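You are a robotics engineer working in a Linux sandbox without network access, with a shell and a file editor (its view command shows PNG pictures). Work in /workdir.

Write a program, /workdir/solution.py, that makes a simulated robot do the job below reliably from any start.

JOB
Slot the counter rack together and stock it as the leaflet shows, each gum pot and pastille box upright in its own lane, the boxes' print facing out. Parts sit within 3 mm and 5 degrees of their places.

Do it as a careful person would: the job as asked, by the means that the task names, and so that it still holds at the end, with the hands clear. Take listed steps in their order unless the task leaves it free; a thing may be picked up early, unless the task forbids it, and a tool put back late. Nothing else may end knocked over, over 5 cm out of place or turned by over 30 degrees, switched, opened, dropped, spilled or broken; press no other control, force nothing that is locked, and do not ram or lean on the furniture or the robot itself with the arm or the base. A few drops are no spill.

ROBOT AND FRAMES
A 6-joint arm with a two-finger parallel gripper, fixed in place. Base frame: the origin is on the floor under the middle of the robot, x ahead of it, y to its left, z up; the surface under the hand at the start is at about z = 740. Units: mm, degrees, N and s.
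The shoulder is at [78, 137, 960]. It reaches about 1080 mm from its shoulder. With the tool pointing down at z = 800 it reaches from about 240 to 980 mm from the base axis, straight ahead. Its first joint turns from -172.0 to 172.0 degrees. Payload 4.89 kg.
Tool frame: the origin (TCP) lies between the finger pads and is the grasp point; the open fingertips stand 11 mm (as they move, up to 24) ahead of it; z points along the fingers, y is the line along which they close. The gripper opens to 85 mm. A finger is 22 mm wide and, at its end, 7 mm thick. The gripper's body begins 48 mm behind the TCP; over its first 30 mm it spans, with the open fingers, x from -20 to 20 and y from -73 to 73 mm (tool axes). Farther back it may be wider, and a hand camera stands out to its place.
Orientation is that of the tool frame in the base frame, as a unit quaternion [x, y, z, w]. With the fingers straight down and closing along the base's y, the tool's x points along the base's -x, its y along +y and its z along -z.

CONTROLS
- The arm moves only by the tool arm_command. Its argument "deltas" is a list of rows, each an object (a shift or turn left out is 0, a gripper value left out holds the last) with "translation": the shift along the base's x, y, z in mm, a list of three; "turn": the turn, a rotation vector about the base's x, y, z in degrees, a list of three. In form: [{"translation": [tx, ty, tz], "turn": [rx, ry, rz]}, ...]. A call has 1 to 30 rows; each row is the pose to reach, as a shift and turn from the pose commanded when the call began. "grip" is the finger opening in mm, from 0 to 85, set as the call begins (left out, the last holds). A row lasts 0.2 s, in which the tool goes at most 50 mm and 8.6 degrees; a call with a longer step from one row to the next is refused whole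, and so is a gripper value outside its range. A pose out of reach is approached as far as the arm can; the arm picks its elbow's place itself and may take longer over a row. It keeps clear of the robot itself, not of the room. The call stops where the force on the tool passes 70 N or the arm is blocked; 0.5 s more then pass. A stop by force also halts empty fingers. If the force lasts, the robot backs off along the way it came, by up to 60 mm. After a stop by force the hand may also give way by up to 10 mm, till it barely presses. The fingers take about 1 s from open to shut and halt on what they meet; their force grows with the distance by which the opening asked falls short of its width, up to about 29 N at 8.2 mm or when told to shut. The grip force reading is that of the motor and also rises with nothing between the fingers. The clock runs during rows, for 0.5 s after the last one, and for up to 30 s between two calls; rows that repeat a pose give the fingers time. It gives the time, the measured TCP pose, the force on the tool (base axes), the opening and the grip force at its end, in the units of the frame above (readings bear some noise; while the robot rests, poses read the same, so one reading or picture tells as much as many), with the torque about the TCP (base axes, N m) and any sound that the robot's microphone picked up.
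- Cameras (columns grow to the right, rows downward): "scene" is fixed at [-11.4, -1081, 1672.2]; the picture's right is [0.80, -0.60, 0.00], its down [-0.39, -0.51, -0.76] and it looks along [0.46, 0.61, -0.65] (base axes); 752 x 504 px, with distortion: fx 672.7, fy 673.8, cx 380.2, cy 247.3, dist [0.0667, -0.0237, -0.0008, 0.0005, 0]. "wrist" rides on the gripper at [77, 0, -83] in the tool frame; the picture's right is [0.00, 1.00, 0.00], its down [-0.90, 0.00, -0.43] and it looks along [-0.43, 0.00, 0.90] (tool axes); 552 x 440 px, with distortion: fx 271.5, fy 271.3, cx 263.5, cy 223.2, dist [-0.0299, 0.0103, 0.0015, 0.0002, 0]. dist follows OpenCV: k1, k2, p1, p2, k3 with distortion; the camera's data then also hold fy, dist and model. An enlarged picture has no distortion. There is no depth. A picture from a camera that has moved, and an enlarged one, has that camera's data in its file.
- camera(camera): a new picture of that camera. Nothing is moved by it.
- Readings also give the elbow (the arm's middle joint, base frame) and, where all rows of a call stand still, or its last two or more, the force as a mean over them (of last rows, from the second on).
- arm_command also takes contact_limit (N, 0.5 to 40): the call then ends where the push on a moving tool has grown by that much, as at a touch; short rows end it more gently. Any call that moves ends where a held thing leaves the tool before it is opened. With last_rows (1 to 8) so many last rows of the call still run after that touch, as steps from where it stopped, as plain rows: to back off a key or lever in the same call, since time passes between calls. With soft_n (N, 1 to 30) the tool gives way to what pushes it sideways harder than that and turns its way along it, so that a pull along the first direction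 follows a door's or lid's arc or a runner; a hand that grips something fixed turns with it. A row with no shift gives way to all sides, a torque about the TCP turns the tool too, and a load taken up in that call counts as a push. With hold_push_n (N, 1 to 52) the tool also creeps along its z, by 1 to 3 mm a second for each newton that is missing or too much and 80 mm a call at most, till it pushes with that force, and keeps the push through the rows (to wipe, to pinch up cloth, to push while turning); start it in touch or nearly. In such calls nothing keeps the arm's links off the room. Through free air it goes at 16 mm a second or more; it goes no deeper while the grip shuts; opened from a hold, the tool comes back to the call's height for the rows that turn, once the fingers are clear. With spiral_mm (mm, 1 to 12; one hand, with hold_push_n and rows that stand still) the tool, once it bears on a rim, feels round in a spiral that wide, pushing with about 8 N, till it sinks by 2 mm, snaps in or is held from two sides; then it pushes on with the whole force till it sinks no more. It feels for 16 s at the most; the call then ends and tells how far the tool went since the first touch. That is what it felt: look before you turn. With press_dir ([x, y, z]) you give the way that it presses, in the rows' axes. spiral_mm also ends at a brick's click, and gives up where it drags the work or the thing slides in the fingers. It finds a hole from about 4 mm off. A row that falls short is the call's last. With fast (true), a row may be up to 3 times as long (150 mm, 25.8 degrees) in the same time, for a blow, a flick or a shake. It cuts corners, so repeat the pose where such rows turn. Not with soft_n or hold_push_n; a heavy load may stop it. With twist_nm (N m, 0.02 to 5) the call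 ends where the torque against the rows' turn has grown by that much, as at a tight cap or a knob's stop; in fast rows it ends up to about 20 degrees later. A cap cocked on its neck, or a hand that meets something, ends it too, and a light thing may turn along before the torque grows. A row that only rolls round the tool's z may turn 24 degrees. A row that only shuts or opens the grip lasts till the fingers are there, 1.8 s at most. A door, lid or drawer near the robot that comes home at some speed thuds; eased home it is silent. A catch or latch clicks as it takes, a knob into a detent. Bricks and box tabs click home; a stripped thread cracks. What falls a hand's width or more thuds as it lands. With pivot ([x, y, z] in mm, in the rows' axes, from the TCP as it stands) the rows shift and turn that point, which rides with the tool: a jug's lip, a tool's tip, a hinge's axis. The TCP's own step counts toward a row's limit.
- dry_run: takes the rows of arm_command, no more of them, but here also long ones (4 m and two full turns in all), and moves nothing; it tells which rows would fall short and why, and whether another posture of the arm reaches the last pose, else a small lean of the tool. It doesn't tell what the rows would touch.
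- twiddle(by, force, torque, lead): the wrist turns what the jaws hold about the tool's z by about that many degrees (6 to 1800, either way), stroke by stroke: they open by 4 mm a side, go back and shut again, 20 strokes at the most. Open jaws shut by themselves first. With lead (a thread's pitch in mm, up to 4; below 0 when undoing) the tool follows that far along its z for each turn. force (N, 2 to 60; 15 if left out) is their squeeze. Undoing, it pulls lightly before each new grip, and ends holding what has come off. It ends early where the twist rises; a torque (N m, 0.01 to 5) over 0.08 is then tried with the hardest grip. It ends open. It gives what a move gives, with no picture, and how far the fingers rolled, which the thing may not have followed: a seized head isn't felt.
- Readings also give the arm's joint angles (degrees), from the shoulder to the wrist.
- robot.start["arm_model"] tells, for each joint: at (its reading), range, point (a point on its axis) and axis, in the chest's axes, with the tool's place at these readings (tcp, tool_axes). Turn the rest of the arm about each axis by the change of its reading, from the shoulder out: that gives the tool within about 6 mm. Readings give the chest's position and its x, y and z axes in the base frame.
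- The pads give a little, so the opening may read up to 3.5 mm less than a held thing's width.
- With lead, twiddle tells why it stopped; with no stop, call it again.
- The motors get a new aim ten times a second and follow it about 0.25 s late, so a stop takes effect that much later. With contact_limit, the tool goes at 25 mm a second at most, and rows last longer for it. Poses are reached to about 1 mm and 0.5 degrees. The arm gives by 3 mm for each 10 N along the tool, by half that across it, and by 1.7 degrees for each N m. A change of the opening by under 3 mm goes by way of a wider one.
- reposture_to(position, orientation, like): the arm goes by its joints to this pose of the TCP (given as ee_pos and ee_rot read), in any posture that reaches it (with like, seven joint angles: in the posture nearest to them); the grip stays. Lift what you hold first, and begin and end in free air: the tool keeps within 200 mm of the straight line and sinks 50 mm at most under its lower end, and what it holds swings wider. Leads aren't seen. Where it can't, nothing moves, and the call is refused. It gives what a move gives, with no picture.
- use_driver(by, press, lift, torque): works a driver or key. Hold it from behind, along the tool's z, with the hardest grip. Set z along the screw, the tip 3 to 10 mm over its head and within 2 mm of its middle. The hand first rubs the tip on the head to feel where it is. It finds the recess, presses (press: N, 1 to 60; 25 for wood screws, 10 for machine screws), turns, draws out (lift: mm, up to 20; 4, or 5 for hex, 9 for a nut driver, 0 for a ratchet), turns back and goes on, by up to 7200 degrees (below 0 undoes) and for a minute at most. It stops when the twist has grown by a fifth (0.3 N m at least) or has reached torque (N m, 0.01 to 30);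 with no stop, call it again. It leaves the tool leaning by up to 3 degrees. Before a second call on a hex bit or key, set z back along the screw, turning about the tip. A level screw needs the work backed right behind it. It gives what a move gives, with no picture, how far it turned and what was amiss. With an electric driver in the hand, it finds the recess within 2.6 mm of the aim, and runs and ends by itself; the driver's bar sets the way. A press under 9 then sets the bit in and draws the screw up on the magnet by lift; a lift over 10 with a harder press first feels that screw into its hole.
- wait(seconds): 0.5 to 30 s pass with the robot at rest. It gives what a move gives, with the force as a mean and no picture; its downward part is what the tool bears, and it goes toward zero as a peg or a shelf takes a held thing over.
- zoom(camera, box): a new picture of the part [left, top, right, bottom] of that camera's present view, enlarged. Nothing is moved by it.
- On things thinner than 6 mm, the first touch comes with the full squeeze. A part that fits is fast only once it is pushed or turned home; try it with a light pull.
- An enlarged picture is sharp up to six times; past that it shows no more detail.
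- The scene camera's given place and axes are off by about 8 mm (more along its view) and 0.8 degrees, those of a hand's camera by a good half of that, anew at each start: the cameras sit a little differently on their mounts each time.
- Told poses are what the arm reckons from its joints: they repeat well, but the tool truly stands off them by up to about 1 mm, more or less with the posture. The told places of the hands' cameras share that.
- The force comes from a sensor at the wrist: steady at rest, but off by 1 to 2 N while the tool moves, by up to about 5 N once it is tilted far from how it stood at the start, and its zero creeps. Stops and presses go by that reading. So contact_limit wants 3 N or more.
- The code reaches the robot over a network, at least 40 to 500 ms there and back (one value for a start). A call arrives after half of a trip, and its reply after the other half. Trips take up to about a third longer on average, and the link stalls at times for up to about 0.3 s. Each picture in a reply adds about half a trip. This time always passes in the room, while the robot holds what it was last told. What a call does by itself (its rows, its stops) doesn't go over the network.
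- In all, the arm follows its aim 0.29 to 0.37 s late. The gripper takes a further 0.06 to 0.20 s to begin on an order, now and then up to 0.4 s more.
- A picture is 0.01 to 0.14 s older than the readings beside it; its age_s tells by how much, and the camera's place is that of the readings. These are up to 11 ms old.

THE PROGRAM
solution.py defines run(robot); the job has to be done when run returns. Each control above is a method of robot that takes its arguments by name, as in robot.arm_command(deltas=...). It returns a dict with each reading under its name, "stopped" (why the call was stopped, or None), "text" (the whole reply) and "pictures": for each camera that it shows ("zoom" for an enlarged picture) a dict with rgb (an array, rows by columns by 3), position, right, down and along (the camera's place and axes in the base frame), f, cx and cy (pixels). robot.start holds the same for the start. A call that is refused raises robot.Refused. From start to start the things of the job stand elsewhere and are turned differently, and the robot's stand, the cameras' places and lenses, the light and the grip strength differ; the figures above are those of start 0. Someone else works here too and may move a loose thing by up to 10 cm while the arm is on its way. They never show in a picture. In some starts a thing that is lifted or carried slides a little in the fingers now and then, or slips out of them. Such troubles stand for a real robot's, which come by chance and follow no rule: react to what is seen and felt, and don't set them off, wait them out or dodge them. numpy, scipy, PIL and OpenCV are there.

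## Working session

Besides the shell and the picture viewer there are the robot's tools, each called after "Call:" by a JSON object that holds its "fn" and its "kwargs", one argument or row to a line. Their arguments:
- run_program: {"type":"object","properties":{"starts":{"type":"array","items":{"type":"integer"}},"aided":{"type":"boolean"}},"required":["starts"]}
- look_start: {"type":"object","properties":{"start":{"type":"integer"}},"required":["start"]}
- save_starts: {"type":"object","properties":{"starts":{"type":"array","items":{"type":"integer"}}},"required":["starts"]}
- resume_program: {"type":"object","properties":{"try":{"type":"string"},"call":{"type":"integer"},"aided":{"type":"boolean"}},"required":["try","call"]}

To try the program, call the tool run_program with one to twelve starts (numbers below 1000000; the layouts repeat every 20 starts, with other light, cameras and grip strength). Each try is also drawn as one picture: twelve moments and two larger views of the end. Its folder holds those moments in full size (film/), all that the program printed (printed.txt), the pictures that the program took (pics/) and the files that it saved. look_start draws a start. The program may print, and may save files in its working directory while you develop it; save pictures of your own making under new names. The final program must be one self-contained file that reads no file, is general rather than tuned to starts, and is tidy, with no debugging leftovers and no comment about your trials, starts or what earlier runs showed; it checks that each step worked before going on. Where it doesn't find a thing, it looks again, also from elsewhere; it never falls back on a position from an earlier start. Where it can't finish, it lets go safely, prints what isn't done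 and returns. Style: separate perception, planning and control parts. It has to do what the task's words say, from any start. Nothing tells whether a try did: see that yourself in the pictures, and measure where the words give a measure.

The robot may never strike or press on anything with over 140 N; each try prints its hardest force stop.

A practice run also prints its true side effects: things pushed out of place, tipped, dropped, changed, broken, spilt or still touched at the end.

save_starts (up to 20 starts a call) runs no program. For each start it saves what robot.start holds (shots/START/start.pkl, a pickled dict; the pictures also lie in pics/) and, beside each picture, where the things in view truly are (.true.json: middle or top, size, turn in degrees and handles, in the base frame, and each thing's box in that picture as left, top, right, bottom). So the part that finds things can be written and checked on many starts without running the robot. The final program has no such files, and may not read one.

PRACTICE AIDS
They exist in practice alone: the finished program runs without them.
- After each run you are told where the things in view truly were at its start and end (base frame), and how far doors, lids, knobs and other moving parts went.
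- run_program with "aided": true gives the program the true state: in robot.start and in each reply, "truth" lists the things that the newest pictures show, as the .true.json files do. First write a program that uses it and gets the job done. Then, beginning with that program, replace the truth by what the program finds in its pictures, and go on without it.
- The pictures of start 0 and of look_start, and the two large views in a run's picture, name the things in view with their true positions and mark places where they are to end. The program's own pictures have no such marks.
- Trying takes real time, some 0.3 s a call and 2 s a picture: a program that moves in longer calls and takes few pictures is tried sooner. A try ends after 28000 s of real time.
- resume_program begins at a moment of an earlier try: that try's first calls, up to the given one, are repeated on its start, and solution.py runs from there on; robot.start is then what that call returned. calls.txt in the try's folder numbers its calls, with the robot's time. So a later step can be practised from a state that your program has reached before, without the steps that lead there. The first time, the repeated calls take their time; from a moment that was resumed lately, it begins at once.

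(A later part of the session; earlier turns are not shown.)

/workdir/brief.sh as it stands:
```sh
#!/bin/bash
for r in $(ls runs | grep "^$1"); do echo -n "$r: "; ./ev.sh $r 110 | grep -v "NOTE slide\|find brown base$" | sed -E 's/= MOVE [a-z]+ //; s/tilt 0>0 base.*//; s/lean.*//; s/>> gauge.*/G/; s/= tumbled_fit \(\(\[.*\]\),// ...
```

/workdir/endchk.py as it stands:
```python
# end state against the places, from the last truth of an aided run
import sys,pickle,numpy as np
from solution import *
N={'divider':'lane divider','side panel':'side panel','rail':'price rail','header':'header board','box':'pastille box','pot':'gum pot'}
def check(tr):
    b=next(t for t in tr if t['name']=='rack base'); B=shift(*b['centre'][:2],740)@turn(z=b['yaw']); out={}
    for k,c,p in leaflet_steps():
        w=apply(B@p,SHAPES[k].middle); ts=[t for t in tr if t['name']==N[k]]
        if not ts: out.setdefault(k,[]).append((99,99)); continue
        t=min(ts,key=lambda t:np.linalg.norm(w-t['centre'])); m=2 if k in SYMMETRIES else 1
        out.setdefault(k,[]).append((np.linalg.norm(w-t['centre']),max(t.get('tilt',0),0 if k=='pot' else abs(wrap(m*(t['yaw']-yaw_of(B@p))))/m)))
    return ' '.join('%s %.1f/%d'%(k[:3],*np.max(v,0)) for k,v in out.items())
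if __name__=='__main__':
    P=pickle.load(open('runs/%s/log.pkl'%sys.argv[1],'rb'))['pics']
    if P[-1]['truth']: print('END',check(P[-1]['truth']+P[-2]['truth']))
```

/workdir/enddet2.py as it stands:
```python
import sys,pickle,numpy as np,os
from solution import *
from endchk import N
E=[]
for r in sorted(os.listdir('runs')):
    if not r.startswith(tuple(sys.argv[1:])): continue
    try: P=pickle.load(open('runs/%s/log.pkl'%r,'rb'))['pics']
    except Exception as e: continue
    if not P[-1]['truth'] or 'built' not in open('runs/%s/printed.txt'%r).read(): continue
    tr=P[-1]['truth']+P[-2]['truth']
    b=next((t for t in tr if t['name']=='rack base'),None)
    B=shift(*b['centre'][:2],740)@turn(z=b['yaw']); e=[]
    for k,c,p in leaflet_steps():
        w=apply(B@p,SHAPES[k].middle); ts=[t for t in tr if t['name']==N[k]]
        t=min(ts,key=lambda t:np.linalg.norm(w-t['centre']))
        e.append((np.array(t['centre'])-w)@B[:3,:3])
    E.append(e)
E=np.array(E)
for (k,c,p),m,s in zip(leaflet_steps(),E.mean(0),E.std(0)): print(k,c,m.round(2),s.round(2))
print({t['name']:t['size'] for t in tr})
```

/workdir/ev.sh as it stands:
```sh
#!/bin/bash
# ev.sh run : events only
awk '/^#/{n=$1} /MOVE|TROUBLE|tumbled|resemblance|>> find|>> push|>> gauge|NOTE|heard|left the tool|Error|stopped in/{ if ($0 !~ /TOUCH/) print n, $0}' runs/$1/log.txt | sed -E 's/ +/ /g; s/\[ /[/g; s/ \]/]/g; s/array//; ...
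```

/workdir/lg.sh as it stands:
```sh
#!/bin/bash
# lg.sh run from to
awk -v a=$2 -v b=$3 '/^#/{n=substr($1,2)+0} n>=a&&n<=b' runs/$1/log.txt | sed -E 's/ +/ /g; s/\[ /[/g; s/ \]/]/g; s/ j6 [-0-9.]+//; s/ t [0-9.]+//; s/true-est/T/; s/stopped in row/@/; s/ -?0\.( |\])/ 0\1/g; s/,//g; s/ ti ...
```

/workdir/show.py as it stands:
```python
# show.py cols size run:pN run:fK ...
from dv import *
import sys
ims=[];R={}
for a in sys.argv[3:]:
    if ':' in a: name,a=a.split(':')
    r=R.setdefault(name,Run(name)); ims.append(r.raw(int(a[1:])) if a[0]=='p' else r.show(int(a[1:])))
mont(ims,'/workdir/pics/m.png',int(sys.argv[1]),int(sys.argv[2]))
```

Call:
{"fn": "run_program", "kwargs": {
  "starts": [140,143,144,147,148,150,154,155,156,157,158,159],
  "aided": true
}}

```text
start 140: the program ran to its end; ended at 897 s after 337 calls; force stops 0; side effects: none; picture: runs/035_start140/film.png
truly, at the start (base frame, mm): rack base middle [570.0, -216.0, 761.0], turned 2.0 degrees; side panel middle [705.0, 53.0, 795.0], turned -27.0 degrees; lane divider middle [670.0, -14.0, 778.0], turned -27.0 degrees; lane divider middle [688.0, 19.0, 778.0], turned -27.0 degrees; side panel middle [653.0, -48.0, 795.0], turned -27.0 degrees; price rail middle [679.0, -395.0, 762.0], turned 34.0 degrees; price rail middle [700.0, -427.0, 762.0], turned 34.0 degrees; header board middle [722.0, -458.0, 813.0], turned 34.0 degrees; gum pot middle [441.0, -526.0, 775.0], turned 79.0 degrees; gum pot middle [625.0, -585.0, 775.0], turned -167.0 degrees; gum pot middle [513.0, -676.0, 775.0], turned -89.0 degrees; pastille box middle [641.0, 270.0, 780.0], turned -69.0 degrees; pastille box middle [703.0, 156.0, 780.0], turned -47.0 degrees; pastille box middle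 [746.0, -225.0, 780.0], turned 31.0 degrees; grooved stand middle [679.0, 3.0, 749.0], turned -117.0 degrees
truly, at the end (base frame, mm): rack base middle [570.0, -214.0, 761.0], turned 1.0 degrees; side panel middle [667.0, -211.0, 795.0], turned 91.0 degrees; lane divider middle [537.0, -214.0, 779.0], turned 92.0 degrees; lane divider middle [602.0, -212.0, 779.0], turned 92.0 degrees; side panel middle [473.0, -216.0, 795.0], turned 91.0 degrees; price rail middle [570.0, -212.0, 797.0], turned 1.0 degrees; price rail middle [571.0, -267.0, 772.0], turned 1.0 degrees; header board middle [569.0, -160.0, 848.0], turned 1.0 degrees; gum pot middle [505.0, -245.0, 793.0], turned -96.0 degrees; gum pot middle [570.0, -241.0, 793.0], turned -32.0 degrees; gum pot middle [637.0, -240.0, 793.0], turned 44.0 degrees; pastille box middle [504.0, -188.0, 823.0], turned -178.0 degrees; pastille box middle [569.0, -185.0, 823.0], turned -178.0 degrees; pastille box middle [634.0, -183.0, 823.0], turned 1.0 degrees; grooved stand middle [700.0, -427.0, 749.0], turned -56.0 degrees; grooved stand middle [679.0, 3.0, 749.0], turned -117.0 degrees
#337 The rack is built and stocked.

start 143: the program ran to its end; ended at 800 s after 350 calls; force stops 0; side effects: none; picture: runs/035_start143/film.png
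truly, at the start (base frame, mm): rack base middle [551.0, -123.0, 761.0], turned -84.0 degrees; side panel middle [565.0, 187.0, 795.0], turned 16.0 degrees; lane divider middle [586.0, 114.0, 778.0], turned 16.0 degrees; lane divider middle [575.0, 150.0, 778.0], turned 16.0 degrees; side panel middle [596.0, 77.0, 795.0], turned 16.0 degrees; price rail middle [490.0, -335.0, 762.0], turned 32.0 degrees; price rail middle [510.0, -367.0, 762.0], turned 32.0 degrees; header board middle [530.0, -399.0, 813.0], turned 32.0 degrees; gum pot middle [580.0, -567.0, 775.0], turned 59.0 degrees; gum pot middle [804.0, -174.0, 775.0], turned -48.0 degrees; gum pot middle [728.0, -501.0, 775.0], turned -130.0 degrees; pastille box middle [389.0, 191.0, 780.0], turned 82.0 degrees; pastille box middle [704.0, 27.0, 780.0], turned 49.0 degrees; pastille box middle [724.0, 307.0, 780.0], turned 155.0 degrees; grooved stand middle [510.0, -367.0, 749.0], turned -58.0 degrees
truly, at the end (base frame, mm): rack base middle [552.0, -123.0, 761.0], turned -85.0 degrees; side panel middle [561.0, -220.0, 795.0], turned 5.0 degrees; lane divider middle [549.0, -90.0, 778.0], turned 5.0 degrees; lane divider middle [555.0, -155.0, 778.0], turned 5.0 degrees; side panel middle [543.0, -26.0, 795.0], turned 5.0 degrees; price rail middle [553.0, -122.0, 797.0], turned -85.0 degrees; price rail middle [499.0, -128.0, 772.0], turned -85.0 degrees; header board middle [605.0, -118.0, 848.0], turned -85.0 degrees; gum pot middle [518.0, -61.0, 793.0], turned 143.0 degrees; gum pot middle [523.0, -125.0, 793.0], turned -44.0 degrees; gum pot middle [530.0, -190.0, 793.0], turned -96.0 degrees; pastille box middle [574.0, -55.0, 823.0], turned 95.0 degrees; pastille box middle [580.0,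 -120.0, 823.0], turned 95.0 degrees; pastille box middle [585.0, -185.0, 823.0], turned 95.0 degrees; grooved stand middle [581.0, 132.0, 749.0], turned -74.0 degrees; grooved stand middle [510.0, -367.0, 749.0], turned -58.0 degrees
#350 The rack is built and stocked.

start 144: the program ran to its end; ended at 938 s after 394 calls; force stops 0; side effects: none; picture: runs/035_start144/film.png
truly, at the start (base frame, mm): rack base middle [550.0, -237.0, 761.0], turned -11.0 degrees; side panel middle [641.0, 107.0, 795.0], turned 23.0 degrees; lane divider middle [671.0, 37.0, 778.0], turned 23.0 degrees; lane divider middle [656.0, 72.0, 778.0], turned 23.0 degrees; side panel middle [686.0, 2.0, 795.0], turned 23.0 degrees; price rail middle [824.0, -314.0, 762.0], turned 35.0 degrees; price rail middle [845.0, -345.0, 762.0], turned 35.0 degrees; header board middle [867.0, -376.0, 813.0], turned 35.0 degrees; gum pot middle [610.0, -395.0, 775.0], turned -137.0 degrees; gum pot middle [892.0, -530.0, 775.0], turned -85.0 degrees; gum pot middle [681.0, -572.0, 775.0], turned 123.0 degrees; pastille box middle [750.0, -173.0, 780.0], turned -147.0 degrees; pastille box middle [661.0, 181.0, 780.0], turned 179.0 degrees; pastille box middle [831.0, 131.0, 780.0], turned 142.0 degrees
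truly, at the end (base frame, mm): rack base middle [550.0, -236.0, 761.0], turned -11.0 degrees; side panel middle [646.0, -255.0, 795.0], turned 79.0 degrees; lane divider middle [519.0, -230.0, 779.0], turned 79.0 degrees; lane divider middle [583.0, -243.0, 778.0], turned 79.0 degrees; side panel middle [455.0, -218.0, 795.0], turned 79.0 degrees; price rail middle [551.0, -235.0, 797.0], turned 169.0 degrees; price rail middle [541.0, -289.0, 772.0], turned -11.0 degrees; header board middle [561.0, -185.0, 848.0], turned -11.0 degrees; gum pot middle [482.0, -252.0, 793.0], turned 12.0 degrees; gum pot middle [545.0, -264.0, 793.0], turned 37.0 degrees; gum pot middle [609.0, -277.0, 793.0], turned -130.0 degrees; pastille box middle [492.0, -197.0, 823.0], turned 169.0 degrees; pastille box middle [556.0, -211.0, 823.0], turned -11.0 degrees; pastille box middle [619.0, -224.0, 823.0], turned -11.0 degrees; grooved stand middle [845.0, -345.0, 749.0], turned -55.0 degrees
#394 The rack is built and stocked.

start 147: the program ran to its end; ended at 1380 s after 536 calls; force stops 0; side effects: none; picture: runs/035_start147/film.png
truly, at the start (base frame, mm): rack base middle [505.0, -234.0, 761.0], turned -100.0 degrees; side panel middle [527.0, 99.0, 795.0], turned 13.0 degrees; lane divider middle [544.0, 25.0, 778.0], turned 13.0 degrees; lane divider middle [535.0, 62.0, 778.0], turned 13.0 degrees; side panel middle [552.0, -12.0, 795.0], turned 13.0 degrees; price rail middle [682.0, -428.0, 762.0], turned -12.0 degrees; price rail middle [674.0, -465.0, 762.0], turned -12.0 degrees; header board middle [666.0, -503.0, 813.0], turned -12.0 degrees; gum pot middle [496.0, -476.0, 775.0], turned 13.0 degrees; gum pot middle [677.0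, -219.0, 775.0], turned 177.0 degrees; gum pot middle [473.0, -619.0, 775.0], turned -172.0 degrees; pastille box middle [805.0, 85.0, 780.0], turned 157.0 degrees; pastille box middle [429.0, 155.0, 780.0], turned 168.0 degrees; pastille box middle [581.0, 206.0, 780.0], turned 121.0 degrees; grooved stand middle [539.0, 43.0, 749.0], turned -77.0 degrees; grooved stand middle [674.0, -465.0, 749.0], turned -102.0 degrees
truly, at the end (base frame, mm): rack base middle [506.0, -235.0, 761.0], turned -100.0 degrees; side panel middle [489.0, -331.0, 795.0], turned -10.0 degrees; lane divider middle [512.0, -203.0, 778.0], turned -10.0 degrees; lane divider middle [500.0, -267.0, 778.0], turned -10.0 degrees; side panel middle [524.0, -139.0, 795.0], turned -10.0 degrees; price rail middle [508.0, -235.0, 797.0], turned 80.0 degrees; price rail middle [454.0, -226.0, 772.0], turned -100.0 degrees; header board middle [558.0, -244.0, 848.0], turned -100.0 degrees; gum pot middle [490.0, -167.0, 793.0], turned 80.0 degrees; gum pot middle [477.0, -231.0, 793.0], turned 174.0 degrees; gum pot middle [466.0, -294.0, 793.0], turned -165.0 degrees; pastille box middle [544.0, -176.0, 823.0], turned 80.0 degrees; pastille box middle [532.0, -239.0, 823.0], turned 80.0 degrees; pastille box middle [521.0, -303.0, 823.0], turned 80.0 degrees; grooved stand middle [540.0, 43.0, 749.0], turned -77.0 degrees; grooved stand middle [674.0, -465.0, 749.0], turned -102.0 degrees
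#536 The rack is built and stocked.

start 148: the program ran to its end; ended at 1085 s after 484 calls; force stops 0; side effects: none; picture: runs/035_start148/film.png
truly, at the start (base frame, mm): rack base middle [650.0, -131.0, 761.0], turned -174.0 degrees; side panel middle [597.0, 122.0, 795.0], turned -6.0 degrees; lane divider middle [589.0, 47.0, 778.0], turned -6.0 degrees; lane divider middle [593.0, 84.0, 778.0], turned -6.0 degrees; side panel middle [585.0, 9.0, 795.0], turned -6.0 degrees; price rail middle [714.0, -282.0, 762.0], turned -6.0 degrees; price rail middle [710.0, -320.0, 762.0], turned -6.0 degrees; header board middle [707.0, -357.0, 813.0], turned -6.0 degrees; gum pot middle [442.0, -542.0, 775.0], turned -115.0 degrees; gum pot middle [639.0, -663.0, 775.0], turned -49.0 degrees; gum pot middle [447.0, -434.0, 775.0], turned 88.0 degrees; pastille box middle [422.0, 179.0, 780.0], turned 157.0 degrees; pastille box middle [776.0, 121.0, 780.0], turned -145.0 degrees; pastille box middle [704.0, 204.0, 780.0], turned -121.0 degrees; grooved stand middle [591.0, 66.0, 749.0], turned -96.0 degrees
truly, at the end (base frame, mm): rack base middle [650.0, -131.0, 761.0], turned -174.0 degrees; side panel middle [554.0, -141.0, 795.0], turned -84.0 degrees; lane divider middle [683.0, -129.0, 779.0], turned -84.0 degrees; lane divider middle [618.0, -135.0, 779.0], turned -84.0 degrees; side panel middle [748.0, -122.0, 795.0], turned -84.0 degrees; price rail middle [651.0, -133.0, 797.0], turned 6.0 degrees; price rail middle [646.0, -79.0, 772.0], turned 6.0 degrees; header board middle [656.0, -184.0, 848.0], turned 6.0 degrees; gum pot middle [442.0, -542.0, 775.0], turned -115.0 degrees; gum pot middle [648.0, -104.0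, 793.0], turned -53.0 degrees; gum pot middle [584.0, -110.0, 793.0], turned 45.0 degrees; pastille box middle [718.0, -152.0, 823.0], turned 6.0 degrees; pastille box middle [653.0, -159.0, 823.0], turned -174.0 degrees; pastille box middle [589.0, -166.0, 823.0], turned -174.0 degrees; grooved stand middle [710.0, -320.0, 749.0], turned -96.0 degrees; leaflet middle [952.0, -163.0, 873.0], turned -92.0 degrees
#483 Stopped: the pink pot was not found.
#484 Not done: pink pot

start 150: the program ran to its end; ended at 960 s after 392 calls; force stops 0; side effects: none; picture: runs/035_start150/film.png
truly, at the start (base frame, mm): rack base middle [826.0, -311.0, 761.0], turned -164.0 degrees; side panel middle [648.0, -29.0, 795.0], turned -4.0 degrees; lane divider middle [642.0, -105.0, 778.0], turned -4.0 degrees; lane divider middle [645.0, -67.0, 778.0], turned -4.0 degrees; side panel middle [640.0, -143.0, 795.0], turned -4.0 degrees; price rail middle [717.0, -473.0, 762.0], turned 2.0 degrees; price rail middle [718.0, -511.0, 762.0], turned 2.0 degrees; header board middle [719.0, -549.0, 813.0], turned 2.0 degrees; gum pot middle [911.0, -504.0, 775.0], turned 109.0 degrees; gum pot middle [825.0, -719.0, 775.0], turned -125.0 degrees; gum pot middle [542.0, -538.0, 775.0], turned 69.0 degrees; pastille box middle [906.0, 55.0, 780.0], turned -109.0 degrees; pastille box middle [914.0, -138.0, 780.0], turned -90.0 degrees; pastille box middle [750.0, 6.0, 780.0], turned -91.0 degrees; grooved stand middle [644.0, -86.0, 749.0], turned -94.0 degrees
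truly, at the end (base frame, mm): rack base middle [826.0, -312.0, 761.0], turned -164.0 degrees; side panel middle [733.0, -339.0, 795.0], turned -74.0 degrees; lane divider middle [858.0, -303.0, 778.0], turned -74.0 degrees; lane divider middle [795.0, -321.0, 778.0], turned -74.0 degrees; side panel middle [920.0, -285.0, 795.0], turned -74.0 degrees; price rail middle [827.0, -313.0, 797.0], turned 16.0 degrees; price rail middle [812.0, -261.0, 772.0], turned 16.0 degrees; header board middle [842.0, -362.0, 848.0], turned 16.0 degrees; gum pot middle [881.0, -267.0, 793.0], turned 94.0 degrees; gum pot middle [818.0, -284.0, 793.0], turned -150.0 degrees; gum pot middle [757.0, -303.0, 793.0], turned 33.0 degrees; pastille box middle [897.0, -319.0, 823.0], turned -164.0 degrees; pastille box middle [835.0, -337.0, 823.0], turned 16.0 degrees; pastille box middle [773.0, -355.0, 823.0], turned -164.0 degrees; leaflet middle [1115.0, -200.0, 873.0], turned -90.0 degrees; grooved stand middle [644.0, -85.0, 749.0], turned -94.0 degrees
#392 The rack is built and stocked.

start 154: the program ran to its end; ended at 760 s after 333 calls; force stops 0; side effects: none; picture: runs/035_start154/film.png
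truly, at the start (base frame, mm): rack base middle [555.0, -260.0, 761.0], turned -12.0 degrees; side panel middle [417.0, 5.0, 795.0], turned 23.0 degrees; lane divider middle [446.0, -65.0, 778.0], turned 23.0 degrees; lane divider middle [432.0, -30.0, 778.0], turned 23.0 degrees; side panel middle [461.0, -100.0, 795.0], turned 23.0 degrees; price rail middle [628.0, -406.0, 762.0], turned 4.0 degrees; price rail middle [631.0, -444.0, 762.0], turned 4.0 degrees; header board middle [633.0, -482.0, 813.0], turned 4.0 degrees; gum pot middle [441.0, -569.0, 775.0], turned 40.0 degrees; gum pot middle [453.0, -440.0, 775.0], turned -69.0 degrees; gum pot middle [538.0, -558.0, 775.0], turned 132.0 degrees; pastille box middle [573.0, 179.0, 780.0], turned 97.0 degrees; pastille box middle [673.0, -49.0, 780.0], turned -12.0 degrees; pastille box middle [572.0, -109.0, 780.0], turned -27.0 degrees; grooved stand middle [439.0, -47.0, 749.0], turned -67.0 degrees; leaflet middle [914.0, -112.0, 873.0], turned -77.0 degrees
truly, at the end (base frame, mm): rack base middle [555.0, -259.0, 761.0], turned -13.0 degrees; side panel middle [650.0, -280.0, 795.0], turned 77.0 degrees; lane divider middle [523.0, -252.0, 778.0], turned 78.0 degrees; lane divider middle [587.0, -266.0, 778.0], turned 78.0 degrees; side panel middle [460.0, -238.0, 795.0], turned 78.0 degrees; price rail middle [555.0, -258.0, 797.0], turned -12.0 degrees; price rail middle [544.0, -311.0, 772.0], turned -12.0 degrees; header board middle [567.0, -207.0, 848.0], turned -12.0 degrees; gum pot middle [484.0, -273.0, 793.0], turned -152.0 degrees; gum pot middle [548.0, -287.0, 793.0], turned 47.0 degrees; gum pot middle [612.0, -301.0, 793.0], turned -112.0 degrees; pastille box middle [497.0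, -219.0, 823.0], turned -12.0 degrees; pastille box middle [561.0, -233.0, 823.0], turned -12.0 degrees; pastille box middle [624.0, -246.0, 823.0], turned -12.0 degrees; grooved stand middle [631.0, -444.0, 749.0], turned -86.0 degrees; grooved stand middle [439.0, -47.0, 749.0], turned -67.0 degrees
#333 The rack is built and stocked.

start 155: the program ran to its end; ended at 797 s after 345 calls; force stops 0; side effects: none; picture: runs/035_start155/film.png
truly, at the start (base frame, mm): rack base middle [700.0, -147.0, 761.0], turned -2.0 degrees; side panel middle [553.0, 177.0, 795.0], turned -14.0 degrees; lane divider middle [535.0, 103.0, 778.0], turned -14.0 degrees; lane divider middle [544.0, 140.0, 778.0], turned -14.0 degrees; side panel middle [526.0, 66.0, 795.0], turned -14.0 degrees; price rail middle [588.0, -319.0, 762.0], turned 13.0 degrees; price rail middle [596.0, -356.0, 762.0], turned 13.0 degrees; header board middle [605.0, -393.0, 813.0], turned 13.0 degrees; gum pot middle [401.0, -509.0, 775.0], turned 58.0 degrees; gum pot middle [758.0, -447.0, 775.0], turned -156.0 degrees; gum pot middle [477.0, -574.0, 775.0], turned 33.0 degrees; pastille box middle [507.0, -12.0, 780.0], turned -36.0 degrees; pastille box middle [669.0, -4.0, 780.0], turned -114.0 degrees; pastille box middle [779.0, -14.0, 780.0], turned 35.0 degrees; grooved stand middle [596.0, -356.0, 749.0], turned -77.0 degrees; grooved stand middle [540.0, 121.0, 749.0], turned -104.0 degrees
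truly, at the end (base frame, mm): rack base middle [700.0, -147.0, 761.0], turned -2.0 degrees; side panel middle [798.0, -149.0, 795.0], turned 89.0 degrees; lane divider middle [668.0, -146.0, 778.0], turned 89.0 degrees; lane divider middle [733.0, -148.0, 778.0], turned 89.0 degrees; side panel middle [603.0, -145.0, 795.0], turned 89.0 degrees; price rail middle [701.0, -146.0, 797.0], turned -1.0 degrees; price rail middle [699.0, -200.0, 772.0], turned -1.0 degrees; header board middle [701.0, -94.0, 848.0], turned -1.0 degrees; gum pot middle [634.0, -174.0, 793.0], turned -123.0 degrees; gum pot middle [700.0, -175.0, 793.0], turned -41.0 degrees; gum pot middle [764.0, -176.0, 793.0], turned 172.0 degrees; pastille box middle [636.0, -119.0, 823.0], turned 179.0 degrees; pastille box middle [701.0, -120.0, 823.0], turned 179.0 degrees; pastille box middle [766.0, -121.0, 823.0], turned -1.0 degrees; grooved stand middle [596.0, -356.0, 749.0], turned -77.0 degrees; leaflet middle [961.0, -171.0, 873.0], turned -87.0 degrees
#345 The rack is built and stocked.

start 156: the program ran to its end; ended at 1303 s after 488 calls; force stops 0; side effects: none; picture: runs/035_start156/film.png
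truly, at the start (base frame, mm): rack base middle [519.0, -132.0, 761.0], turned -83.0 degrees; side panel middle [610.0, 152.0, 795.0], turned 32.0 degrees; lane divider middle [650.0, 87.0, 778.0], turned 32.0 degrees; lane divider middle [630.0, 120.0, 778.0], turned 32.0 degrees; side panel middle [670.0, 55.0, 795.0], turned 32.0 degrees; price rail middle [633.0, -357.0, 762.0], turned 37.0 degrees; price rail middle [656.0, -388.0, 762.0], turned 37.0 degrees; header board middle [679.0, -418.0, 813.0], turned 37.0 degrees; gum pot middle [609.0, -545.0, 775.0], turned -12.0 degrees; gum pot middle [701.0, -221.0, 775.0], turned -82.0 degrees; gum pot middle [407.0, -430.0, 775.0], turned 55.0 degrees; pastille box middle [888.0, 159.0, 780.0], turned 154.0 degrees; pastille box middle [644.0, 265.0, 780.0], turned -22.0 degrees; pastille box middle [773.0, -110.0, 780.0], turned 151.0 degrees; grooved stand middle [640.0, 103.0, 749.0], turned -58.0 degrees
truly, at the end (base frame, mm): rack base middle [520.0, -132.0, 761.0], turned -83.0 degrees; side panel middle [532.0, -229.0, 795.0], turned 7.0 degrees; lane divider middle [516.0, -100.0, 778.0], turned 7.0 degrees; lane divider middle [524.0, -165.0, 778.0], turned 7.0 degrees; side panel middle [508.0, -35.0, 795.0], turned 7.0 degrees; price rail middle [521.0, -132.0, 797.0], turned -83.0 degrees; price rail middle [467.0, -139.0, 772.0], turned -83.0 degrees; header board middle [572.0, -126.0, 848.0], turned -83.0 degrees; gum pot middle [483.0, -72.0, 793.0], turned 1.0 degrees; gum pot middle [491.0, -136.0, 793.0], turned -61.0 degrees; gum pot middle [499.0, -200.0, 793.0], turned 111.0 degrees; pastille box middle [539.0, -65.0, 823.0], turned 97.0 degrees; pastille box middle [547.0,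 -128.0, 823.0], turned -83.0 degrees; pastille box middle [555.0, -194.0, 823.0], turned 97.0 degrees; grooved stand middle [639.0, 104.0, 749.0], turned -58.0 degrees; grooved stand middle [656.0, -388.0, 749.0], turned -53.0 degrees
#488 The rack is built and stocked.

start 157: the program ran to its end; ended at 964 s after 354 calls; force stops 0; side effects: none; picture: runs/035_start157/film.png
truly, at the start (base frame, mm): rack base middle [453.0, -252.0, 761.0], turned 161.0 degrees; side panel middle [536.0, 46.0, 795.0], turned 20.0 degrees; lane divider middle [562.0, -26.0, 778.0], turned 20.0 degrees; lane divider middle [549.0, 10.0, 778.0], turned 20.0 degrees; side panel middle [574.0, -62.0, 795.0], turned 20.0 degrees; price rail middle [621.0, -416.0, 762.0], turned 4.0 degrees; price rail middle [623.0, -454.0, 762.0], turned 4.0 degrees; header board middle [626.0, -492.0, 813.0], turned 4.0 degrees; gum pot middle [770.0, -615.0, 775.0], turned 67.0 degrees; gum pot middle [540.0, -609.0, 775.0], turned -114.0 degrees; gum pot middle [375.0, -486.0, 775.0], turned -146.0 degrees; pastille box middle [794.0, 148.0, 780.0], turned 12.0 degrees; pastille box middle [724.0, -165.0, 780.0], turned -76.0 degrees; pastille box middle [742.0, 0.0, 780.0], turned -87.0 degrees
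truly, at the end (base frame, mm): rack base middle [453.0, -252.0, 761.0], turned 161.0 degrees; side panel middle [361.0, -221.0, 795.0], turned -109.0 degrees; lane divider middle [484.0, -263.0, 778.0], turned -109.0 degrees; lane divider middle [423.0, -242.0, 778.0], turned -109.0 degrees; side panel middle [546.0, -284.0, 795.0], turned -109.0 degrees; price rail middle [453.0, -253.0, 797.0], turned -19.0 degrees; price rail middle [471.0, -202.0, 772.0], turned -19.0 degrees; header board middle [437.0, -302.0, 848.0], turned -19.0 degrees; gum pot middle [525.0, -246.0, 793.0], turned 24.0 degrees; gum pot middle [464.0, -225.0, 793.0], turned -144.0 degrees; gum pot middle [403.0, -204.0, 793.0], turned 156.0 degrees; pastille box middle [507.0, -298.0, 823.0], turned -19.0 degrees; pastille box middle [446.0, -278.0, 823.0], turned 161.0 degrees; pastille box middle [385.0, -257.0, 823.0], turned 161.0 degrees; grooved stand middle [555.0, -8.0, 749.0], turned -70.0 degrees; grooved stand middle [623.0, -454.0, 749.0], turned -86.0 degrees
#354 The rack is built and stocked.

start 158: the program ran to its end; ended at 773 s after 351 calls; force stops 0; side effects: none; picture: runs/035_start158/film.png
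truly, at the start (base frame, mm): rack base middle [531.0, -222.0, 761.0], turned -179.0 degrees; side panel middle [441.0, 35.0, 795.0], turned 33.0 degrees; lane divider middle [483.0, -29.0, 778.0], turned 33.0 degrees; lane divider middle [462.0, 3.0, 778.0], turned 33.0 degrees; side panel middle [504.0, -61.0, 795.0], turned 33.0 degrees; price rail middle [561.0, -348.0, 762.0], turned 9.0 degrees; price rail middle [567.0, -385.0, 762.0], turned 9.0 degrees; header board middle [573.0, -423.0, 813.0], turned 9.0 degrees; gum pot middle [654.0, -607.0, 775.0], turned -81.0 degrees; gum pot middle [787.0, -504.0, 775.0], turned -62.0 degrees; gum pot middle [524.0, -504.0, 775.0], turned -110.0 degrees; pastille box middle [613.0, 246.0, 780.0], turned -47.0 degrees; pastille box middle [631.0, 32.0, 780.0], turned 79.0 degrees; pastille box middle [675.0, -95.0, 780.0], turned -9.0 degrees
truly, at the end (base frame, mm): rack base middle [531.0, -223.0, 761.0], turned -179.0 degrees; side panel middle [433.0, -224.0, 795.0], turned -89.0 degrees; lane divider middle [563.0, -223.0, 779.0], turned -89.0 degrees; lane divider middle [498.0, -223.0, 779.0], turned -89.0 degrees; side panel middle [628.0, -222.0, 795.0], turned -89.0 degrees; price rail middle [531.0, -224.0, 797.0], turned 1.0 degrees; price rail middle [531.0, -170.0, 772.0], turned 0.0 degrees; header board middle [532.0, -276.0, 848.0], turned 1.0 degrees; gum pot middle [596.0, -194.0, 793.0], turned -99.0 degrees; gum pot middle [532.0, -194.0, 793.0], turned -93.0 degrees; gum pot middle [466.0, -194.0, 793.0], turned -156.0 degrees; pastille box middle [597.0, -250.0, 823.0], turned -180.0 degrees; pastille box middle [532.0, -250.0, 823.0], turned 0.0 degrees; pastille box middle [468.0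, -251.0, 823.0], turned 0.0 degrees; leaflet middle [882.0, -207.0, 873.0], turned -86.0 degrees; grooved stand middle [472.0, -13.0, 749.0], turned -57.0 degrees
#351 The rack is built and stocked.

start 159: the program ran to its end; ended at 787 s after 345 calls; force stops 0; side effects: none; picture: runs/035_start159/film.png
truly, at the start (base frame, mm): rack base middle [524.0, -188.0, 761.0], turned 169.0 degrees; side panel middle [470.0, 63.0, 795.0], turned -5.0 degrees; lane divider middle [464.0, -13.0, 778.0], turned -5.0 degrees; lane divider middle [467.0, 25.0, 778.0], turned -5.0 degrees; side panel middle [461.0, -50.0, 795.0], turned -5.0 degrees; price rail middle [534.0, -385.0, 762.0], turned 3.0 degrees; price rail middle [536.0, -423.0, 762.0], turned 3.0 degrees; header board middle [538.0, -461.0, 813.0], turned 3.0 degrees; gum pot middle [758.0, -282.0, 775.0], turned 135.0 degrees; gum pot middle [379.0, -610.0, 775.0], turned 61.0 degrees; gum pot middle [603.0, -579.0, 775.0], turned 135.0 degrees; pastille box middle [652.0, -58.0, 780.0], turned -179.0 degrees; pastille box middle [693.0, 221.0, 780.0], turned 163.0 degrees; pastille box middle [577.0, 28.0, 780.0], turned 15.0 degrees; grooved stand middle [466.0, 6.0, 749.0], turned -95.0 degrees
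truly, at the end (base frame, mm): rack base middle [524.0, -189.0, 761.0], turned 169.0 degrees; side panel middle [428.0, -170.0, 795.0], turned -102.0 degrees; lane divider middle [556.0, -196.0, 778.0], turned -101.0 degrees; lane divider middle [492.0, -183.0, 778.0], turned -102.0 degrees; side panel middle [620.0, -209.0, 795.0], turned -101.0 degrees; price rail middle [524.0, -191.0, 797.0], turned -12.0 degrees; price rail middle [535.0, -137.0, 772.0], turned -11.0 degrees; header board middle [513.0, -241.0, 848.0], turned -12.0 degrees; gum pot middle [593.0, -174.0, 793.0], turned 80.0 degrees; gum pot middle [529.0, -161.0, 793.0], turned 49.0 degrees; gum pot middle [466.0, -149.0, 793.0], turned 64.0 degrees; pastille box middle [582.0, -228.0, 823.0], turned 168.0 degrees; pastille box middle [518.0, -217.0, 823.0], turned -12.0 degrees; pastille box middle [455.0, -203.0, 823.0], turned -12.0 degrees; grooved stand middle [466.0, 6.0, 749.0], turned -95.0 degrees; leaflet middle [935.0, -125.0, 873.0], turned -100.0 degrees
#345 The rack is built and stocked.
```

```bash
cd /workdir; ./brief.sh 035 1400 | sed -E 's/#[0-9]+ (divider|side panel|rail|header|box|pot) \|/./g'; python3 enddet2.py 035 | head -13
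```

```text
035_start140: .....#141 rail tilt 0>0 rail stand |........
#0 END div 1.6/1 sid 1.4/0 rai 0.5/0 hea 1.0/0 box 2.6/1 pot 2.1/0

035_start143: .....#135 header tilt 0>0 panel stand |#158 G|........
#0 END div 0.8/0 sid 0.5/0 rai 1.0/0 hea 0.4/0 box 1.0/0 pot 1.4/0

035_start144: .....#120 SND|#120 TROUBLE put the yellow rail slipped out of the fingers|#120 >> find yellow rail|#130  89, 'e0.93 c0.86')|#130 rail tilt 90>90 panel stand |#148 >> find yellow rail|#158  90, 'e0.82 c0.82')|#158 rail tilt 90>0 panel stand |.#199 rail tilt 0>0 rail stand |........
#0 END div 1.4/0 sid 0.9/0 rai 1.5/0 hea 1.4/0 box 2.4/0 pot 1.6/0

035_start147: ...#85 G|.#124 G|.#152 SND|#152 TROUBLE put the yellow rail slipped out of the fingers|#152 >> find yellow rail|#162  92, 'e0.81 c0.85')|#162 >> push|#165 >> find green pot|#175  2, 'e0.80 c0.81')|#175 = refresh NOTE moved|#175 TROUBLE push things were moved|#175 >> push|#182 >> find yellow rail|#192  92, 'e0.87 c0.84')|#192 rail tilt 90>90 panel stand |#210 >> find yellow rail|#220  90, 'e0.87 c0.81')|#220 rail tilt 90>0 panel stand |.#260 header tilt 0>0 panel stand |......#400 SND|#400 TROUBLE put the blue pot slipped out of the fingers|#400 >> find blue pot|#410  89, 'e0.62 c0.91')|#410 pot tilt 90>90 None |#428 pot tilt 90>0 None |..#479 SND|#479 TROUBLE put the green pot slipped out of the fingers|#479 >> find green pot|#489  2, 'e0.82 c0.88')|..
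#0 END div 0.6/0 sid 1.1/0 rai 0.6/0 hea 0.3/0 box 1.2/0 pot 1.8/0

035_start148: #14 >> find orange box|#23 >> find pink pot|#56 >> find pink pot|#66  2, 'e0.66 c0.34')|#76  179, 'e0.00 c0.01')|#82 >> find pink pot|#92  1, 'e0.65 c0.37')|#102  6, 'e0.01 c0.00')|#109  17, 'e0.06 c0.04')|.....#237 rail tilt 0>0 rail stand |.......#407 >> find pink pot|#417  2, 'e0.73 c0.43')|#427  31, 'e0.02 c0.02')|#437  176, 'e0.19 c0.03')|#443 >> find pink pot|#453  1, 'e0.70 c0.41')|#460  2, 'e0.04 c0.09')|#470  164, 'e0.08 c0.06')|#480  0, 'e0.00 c0.00')|
#0 END div 1.6/0 sid 1.6/0 rai 1.7/0 hea 0.5/0 box 1.3/0 pot 64.2/0

035_start150: .....#135 header tilt 0>0 panel stand |....#231 SND|#231 TROUBLE put the red box slipped out of the fingers|#231 >> find red box|#241  90, 'e0.95 c0.89')|#241 box tilt 90>90 None |#261 box tilt 90>0 None |.....
#0 END div 0.9/0 sid 0.7/0 rai 0.7/0 hea 1.7/0 box 2.3/0 pot 1.3/0

035_start154: .....#135 header tilt 0>0 panel stand |........
#0 END div 0.7/1 sid 0.9/1 rai 1.0/1 hea 0.4/1 box 1.5/1 pot 2.1/0

035_start155: .....#135 rail tilt 0>0 rail stand |.......#287 TROUBLE take the green pot is not where it was|#287 >> find green pot|#297  1, 'e0.85 c0.83')|..
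#0 END div 0.7/1 sid 1.5/1 rai 1.1/1 hea 0.9/1 box 1.6/1 pot 1.5/0

035_start156: .....#140 rail tilt 0>0 rail stand |#142 >> find red box|#152  0, 'e0.95 c0.95')|#152 = refresh NOTE moved|#152 TROUBLE take things were moved|#152 rail tilt 0>0 rail stand |#154 >> find red box|#164  0, 'e0.95 c0.95')|#164 = refresh NOTE moved|#164 TROUBLE take things were moved|#164 rail tilt 0>0 rail stand |#166 >> find red box|#176  0, 'e0.95 c0.95')|#176 = refresh NOTE moved|#176 TROUBLE take things were moved|#176 rail tilt 0>0 rail stand |#178 >> find red box|#188  0, 'e0.95 c0.95')|#188 = refresh NOTE moved|#188 TROUBLE take things were moved|#188 rail tilt 0>0 rail stand |#190 >> find red box|#200  0, 'e0.95 c0.95')|#200 = refresh NOTE moved|#200 TROUBLE take things were moved|#200 rail tilt 0>0 rail stand |#202 >> find red box|#212  0, 'e0.96 c0.95')|#212 = refresh NOTE moved|#212 TROUBLE take things were moved|#212 rail tilt 0>0 rail stand |#214 >> find red box|#224  0, 'e0.96 c0.95')|#224 = refresh NOTE moved|#224 TROUBLE take things were moved|#224 rail tilt 0>0 rail stand |#226 >> find red box|#236  0, 'e0.96 c0.95')|#236 = refresh NOTE moved|#236 TROUBLE take things were moved|#236 rail tilt 0>0 rail stand |........#417 SND|#417 TROUBLE put the pink pot slipped out of the fingers|#417 >> find pink pot|#427  89, 'e0.59 c0.92')
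#0 END div 0.9/0 sid 0.3/0 rai 0.7/0 hea 0.8/0 box 0.9/0 pot 1.9/0

035_start157: .....#142 header tilt 0>0 panel stand |........#319 TROUBLE take the pink pot is not where it was|#319 >> find pink pot|#329  1, 'e0.78 c0.95')|.
#0 END div 1.1/0 sid 0.9/0 rai 0.8/0 hea 1.3/0 box 2.4/0 pot 2.5/0

035_start158: .....#141 rail tilt 0>0 rail stand |......#272 TROUBLE take the blue pot is not where it was|#272 >> find blue pot|#282  1, 'e0.86 c0.89')|...
#0 END div 0.9/0 sid 0.9/0 rai 0.9/1 hea 0.1/0 box 1.6/1 pot 2.4/0

035_start159: .....#135 rail tilt 0>0 rail stand |......#266 TROUBLE take the blue pot is not where it was|#266 >> find blue pot|#276  1, 'e0.85 c0.87')|...
#0 END div 0.9/1 sid 1.4/1 rai 0.9/1 hea 0.9/1 box 1.4/1 pot 0.8/0

#0 divider white [-0.06  0.18 -0.23] [0.51 0.34 0.45]
#0 divider white [ 0.13  0.11 -0.32] [0.57 0.53 0.39]
#0 side panel teal [ 0.04 -0.06  0.  ] [0.49 0.78 0.  ]
#0 side panel teal [0.01 0.34 0.  ] [0.39 0.66 0.  ]
#0 rail yellow [-0.09 -0.19  0.  ] [0.54 0.42 0.  ]
#0 rail yellow [ 0.1  -0.14  0.  ] [0.75 0.26 0.  ]
#0 header teal [-0.18 -0.09  0.  ] [0.77 0.51 0.  ]
#0 box purple [-0.62 -0.03  0.  ] [0.97 1.18 0.  ]
#0 box red [-0.43 -0.1   0.  ] [0.83 0.97 0.  ]
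#0 box orange [-0.21 -0.42  0.  ] [0.7  0.76 0.  ]
#0 pot blue [-0.2  -0.58 -0.25] [0.89 0.97 0.  ]
#0 pot green [-0.12 -0.88 -0.25] [0.86 0.66 0.  ]
#0 pot pink [-0.   -0.91 -0.25] [0.75 0.75 0.  ]
```

```bash
cd /workdir && ./lg.sh 035_start148 0 30 150 | grep -v "^#.* arm" | head -60; ./lg.sh 035_start156 141 143 150;  ./lg.sh 035_start156 153 155 150; ./lg.sh 035_start156 237 239 150
```

```text
 search0 brown base [661. -132. 732.] e0.98 c0.99 
 search1 wood panel stand [603. 63. 730.] e0.79 c0.68 
 search3 purple box [714. 202. 737.] e0.87 c0.70 
 search4 red box [786. 120. 736.] e0.93 c0.99 
 search5 orange box [1060. 330. 737.] e0.66 c0.80 
 search6 blue pot [457. -429. 738.] e0.75 c0.86 
 search7 green pot [647. -657. 737.] e0.80 c0.79 
 search8 pink pot [452. -534. 740.] e0.64 c0.77 
>> find brown base
#2 zoom wrist [0 0 552 440]
 search9 brown base [647. -126. 743.] e0.93 c1.01 T [-2.5 5.7 -3.2] yaw 0.1
>> calibrate
#4 zoom wrist [138 96 363 306]
 search10 brown base [645. -124. 743.] e1.00 c0.97 T [-4.2 7.1 -3.5] yaw -0.1
#6 zoom wrist [123 72 399 242]
 search11 brown base [646. -136. 743.] e0.98 c1.00 T [-4.3 -4.9 -3.9] yaw 0.1
#8 zoom wrist [121 2 380 292]
 search12 brown base [647. -125. 743.] e0.98 c0.99 T [-2.4 6. -3.6] yaw 0.1
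#10 zoom wrist [151 3 403 292]
 search13 brown base [656. -132. 743.] e0.93 c0.99 T [6.1 -1.2 -4.] yaw 0.1
 = mount_correction (array([-0.74 5.67 7.  0.54 -0.52 -0.18]) array([649.58 -131.05 738.96]) np.float64(1.82))
#12 zoom wrist [0 0 552 440]
 search14 wood panel stand [590. 65. 739.] e0.87 c0.83 T [0.7 1.1 0.9] yaw -0.0
 search15 wood rail stand [710. -320. 740.] e0.93 c0.70 T [-159.1 371.1 0.6] yaw 0.1
 search16 purple box [703. 203. 740.] e1.00 c0.86 T [1.9 -0.6 -0.1] yaw -0.3
 search17 red box [775. 120. 740.] e0.93 c0.97 T [1.5 0.3 0.1] yaw 1.4
#14 zoom wrist [0 0 552 440]
 search22 orange box [1046. 341. 740.] e0.27 c0.92 T [231.7 259.8 0.3] yaw 44.2
>> find orange box
#16 zoom wrist [0 0 552 440]
 search26 orange box [1050. 341. 740.] e0.27 c0.87 T [233.3 262.7 0.3] yaw 44.6
#17 zoom scene [0 0 752 504]
 search27 orange box [433. 178. 739.] e1.00 c0.96 T [11.2 3.3 1.1] yaw 0.2
#19 zoom wrist [0 0 552 440]
 search28 orange box [421. 179. 740.] e1.00 c0.98 T [-1. -0.8 -0.1] yaw 0.0
#21 zoom wrist [0 0 552 440]
 search29 blue pot [445. -434. 740.] e0.95 c0.95 T [1.5 0.2 -0.2] yaw -2.0
 search30 green pot [638. -663. 740.] e0.81 c0.80 T [1.2 0.2 -0.1] yaw 40.7
#23 zoom wrist [0 0 552 440]
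>> find pink pot
#25 zoom wrist [0 0 552 440]
#26 zoom scene [0 0 752 504]
 search34 pink pot [453. -535. 739.] e0.59 c0.75 T [-10.3 -7.2 0.6] yaw -25.0
#28 zoom wrist [0 0 552 440]
#30 zoom wrist [0 0 552 440]
#141 arm 14 {'grip': 9.5} [560.7 -458.9 932.6] F [-0.8 -0.5 1.8] w 9.9 0.0 
#142 zoom wrist [0 0 552 440]
 fit99 refit brown base [-0.33 -2.27 -0.27 -0.08 0.03 -0.1] e0.85 c0.86 T [-2. 1. -0.4] yaw -0.0
 fit100 refit wood rail stand [-0.32 -0.82 -0.17 -0.12 -0.06 -0.12] e0.89 c0.79 T [0.7 0.1 0.3] yaw 0.3
 fit101 follow red box [-1.59 -6.06 0 0. 0 1.36] e0.96 c0.92 T [-0. -7.6 0] yaw -1.2
 fit102 follow green pot [-0.77 -1.64 0 0. 0 0.55] e0.84 c0.89 T [1.5 1.5 -0.2] yaw 7.4
 fit103 follow pink pot [0.88 -0.75 0 0. 0 0.51] e0.71 c0.90 T [0. 0.8 -0.3] yaw -12.1
>> find red box
#143 arm 20 {'grip': 85.0} [662.5 268.8 1080.1] F [-0.3 -1.1 -0.1] w 85.1 0.1 
#153 arm 18 {'grip': 9.5} [561.1 -458.6 932.6] F [-0.4 -0.8 1.1] w 9.6 0.1 
#154 zoom wrist [0 0 552 440]
 fit104 refit brown base [-0.03 -1.81 -0.24 -0.07 0.04 -0.1] e0.86 c0.86 T [-1.6 0.7 -0.4] yaw -0.0
 fit105 refit wood rail stand [0.01 -0.42 -0.14 -0.1 -0.06 -0.13] e0.89 c0.81 T [0.2 0 0.2] yaw 0.3
 fit106 follow red box [-1.63 -5.52 0 0. 0 1.23] e0.98 c0.91 T [0. 6.2 0] yaw -1.3
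 fit107 follow green pot [-0.41 -1.16 0 0. 0 -0.18] e0.85 c0.87 T [1.1 1.1 -0.2] yaw 8.2
 fit108 follow pink pot [1.12 -0.34 0 0. 0 0.28] e0.69 c0.89 T [-0.2 0.4 -0.3] yaw -11.9
>> find red box
#155 arm 20 {'grip': 85.0} [662.9 269.1 1080.0] F [0.2 -0.8 -0.1] w 85.1 0.0 
#237 arm 18 {'grip': 9.5} [560.7 -458.7 933.1] F [0.0 -0.6 0.9] w 9.1 0.1 
#238 zoom wrist [0 0 552 440]
 fit139 refit brown base [-0.08 -1.59 -0.18 -0.07 0.04 -0.12] e0.86 c0.83 T [-1.4 0.7 -0.4] yaw -0.0
 fit140 refit wood rail stand [-0.13 -0.36 -0.13 -0.09 -0.06 -0.12] e0.89 c0.81 T [0.3 -0.2 0.2] yaw 0.3
 fit141 follow red box [-1.24 -4.39 0 0. 0 1.09] e0.97 c0.91 T [0.2 5.2 0] yaw -1.3
 fit142 follow green pot [-0.31 -0.93 0 0. 0 0.75] e0.86 c0.89 T [1. 0.8 -0.2] yaw 7.2
 fit143 follow pink pot [1.04 -0.34 0 0. 0 0.48] e0.68 c0.90 T [-0.2 0.4 -0.3] yaw -12.1
 = refresh False
#239 zoom wrist [177 72 343 334]
 fit144 refit wood rail stand [-0.03 -0.05 -0.03 -0.05 -0.02 -0.08] e0.88 c0.81 T [-0. -0.3 0.1] yaw 0.3
 fit145 refit yellow rail [0.48 -0.08 0.01 -0.03 -0.01 0.02] e1.00 c1.00 T [0.5 -0.4 0.1] yaw 0.3
```

```bash
cd /workdir && python3 show.py 3 420 035_start148:p25 p61 p63 p66 035_start156:p142 p154
```

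```text
(no output)
```

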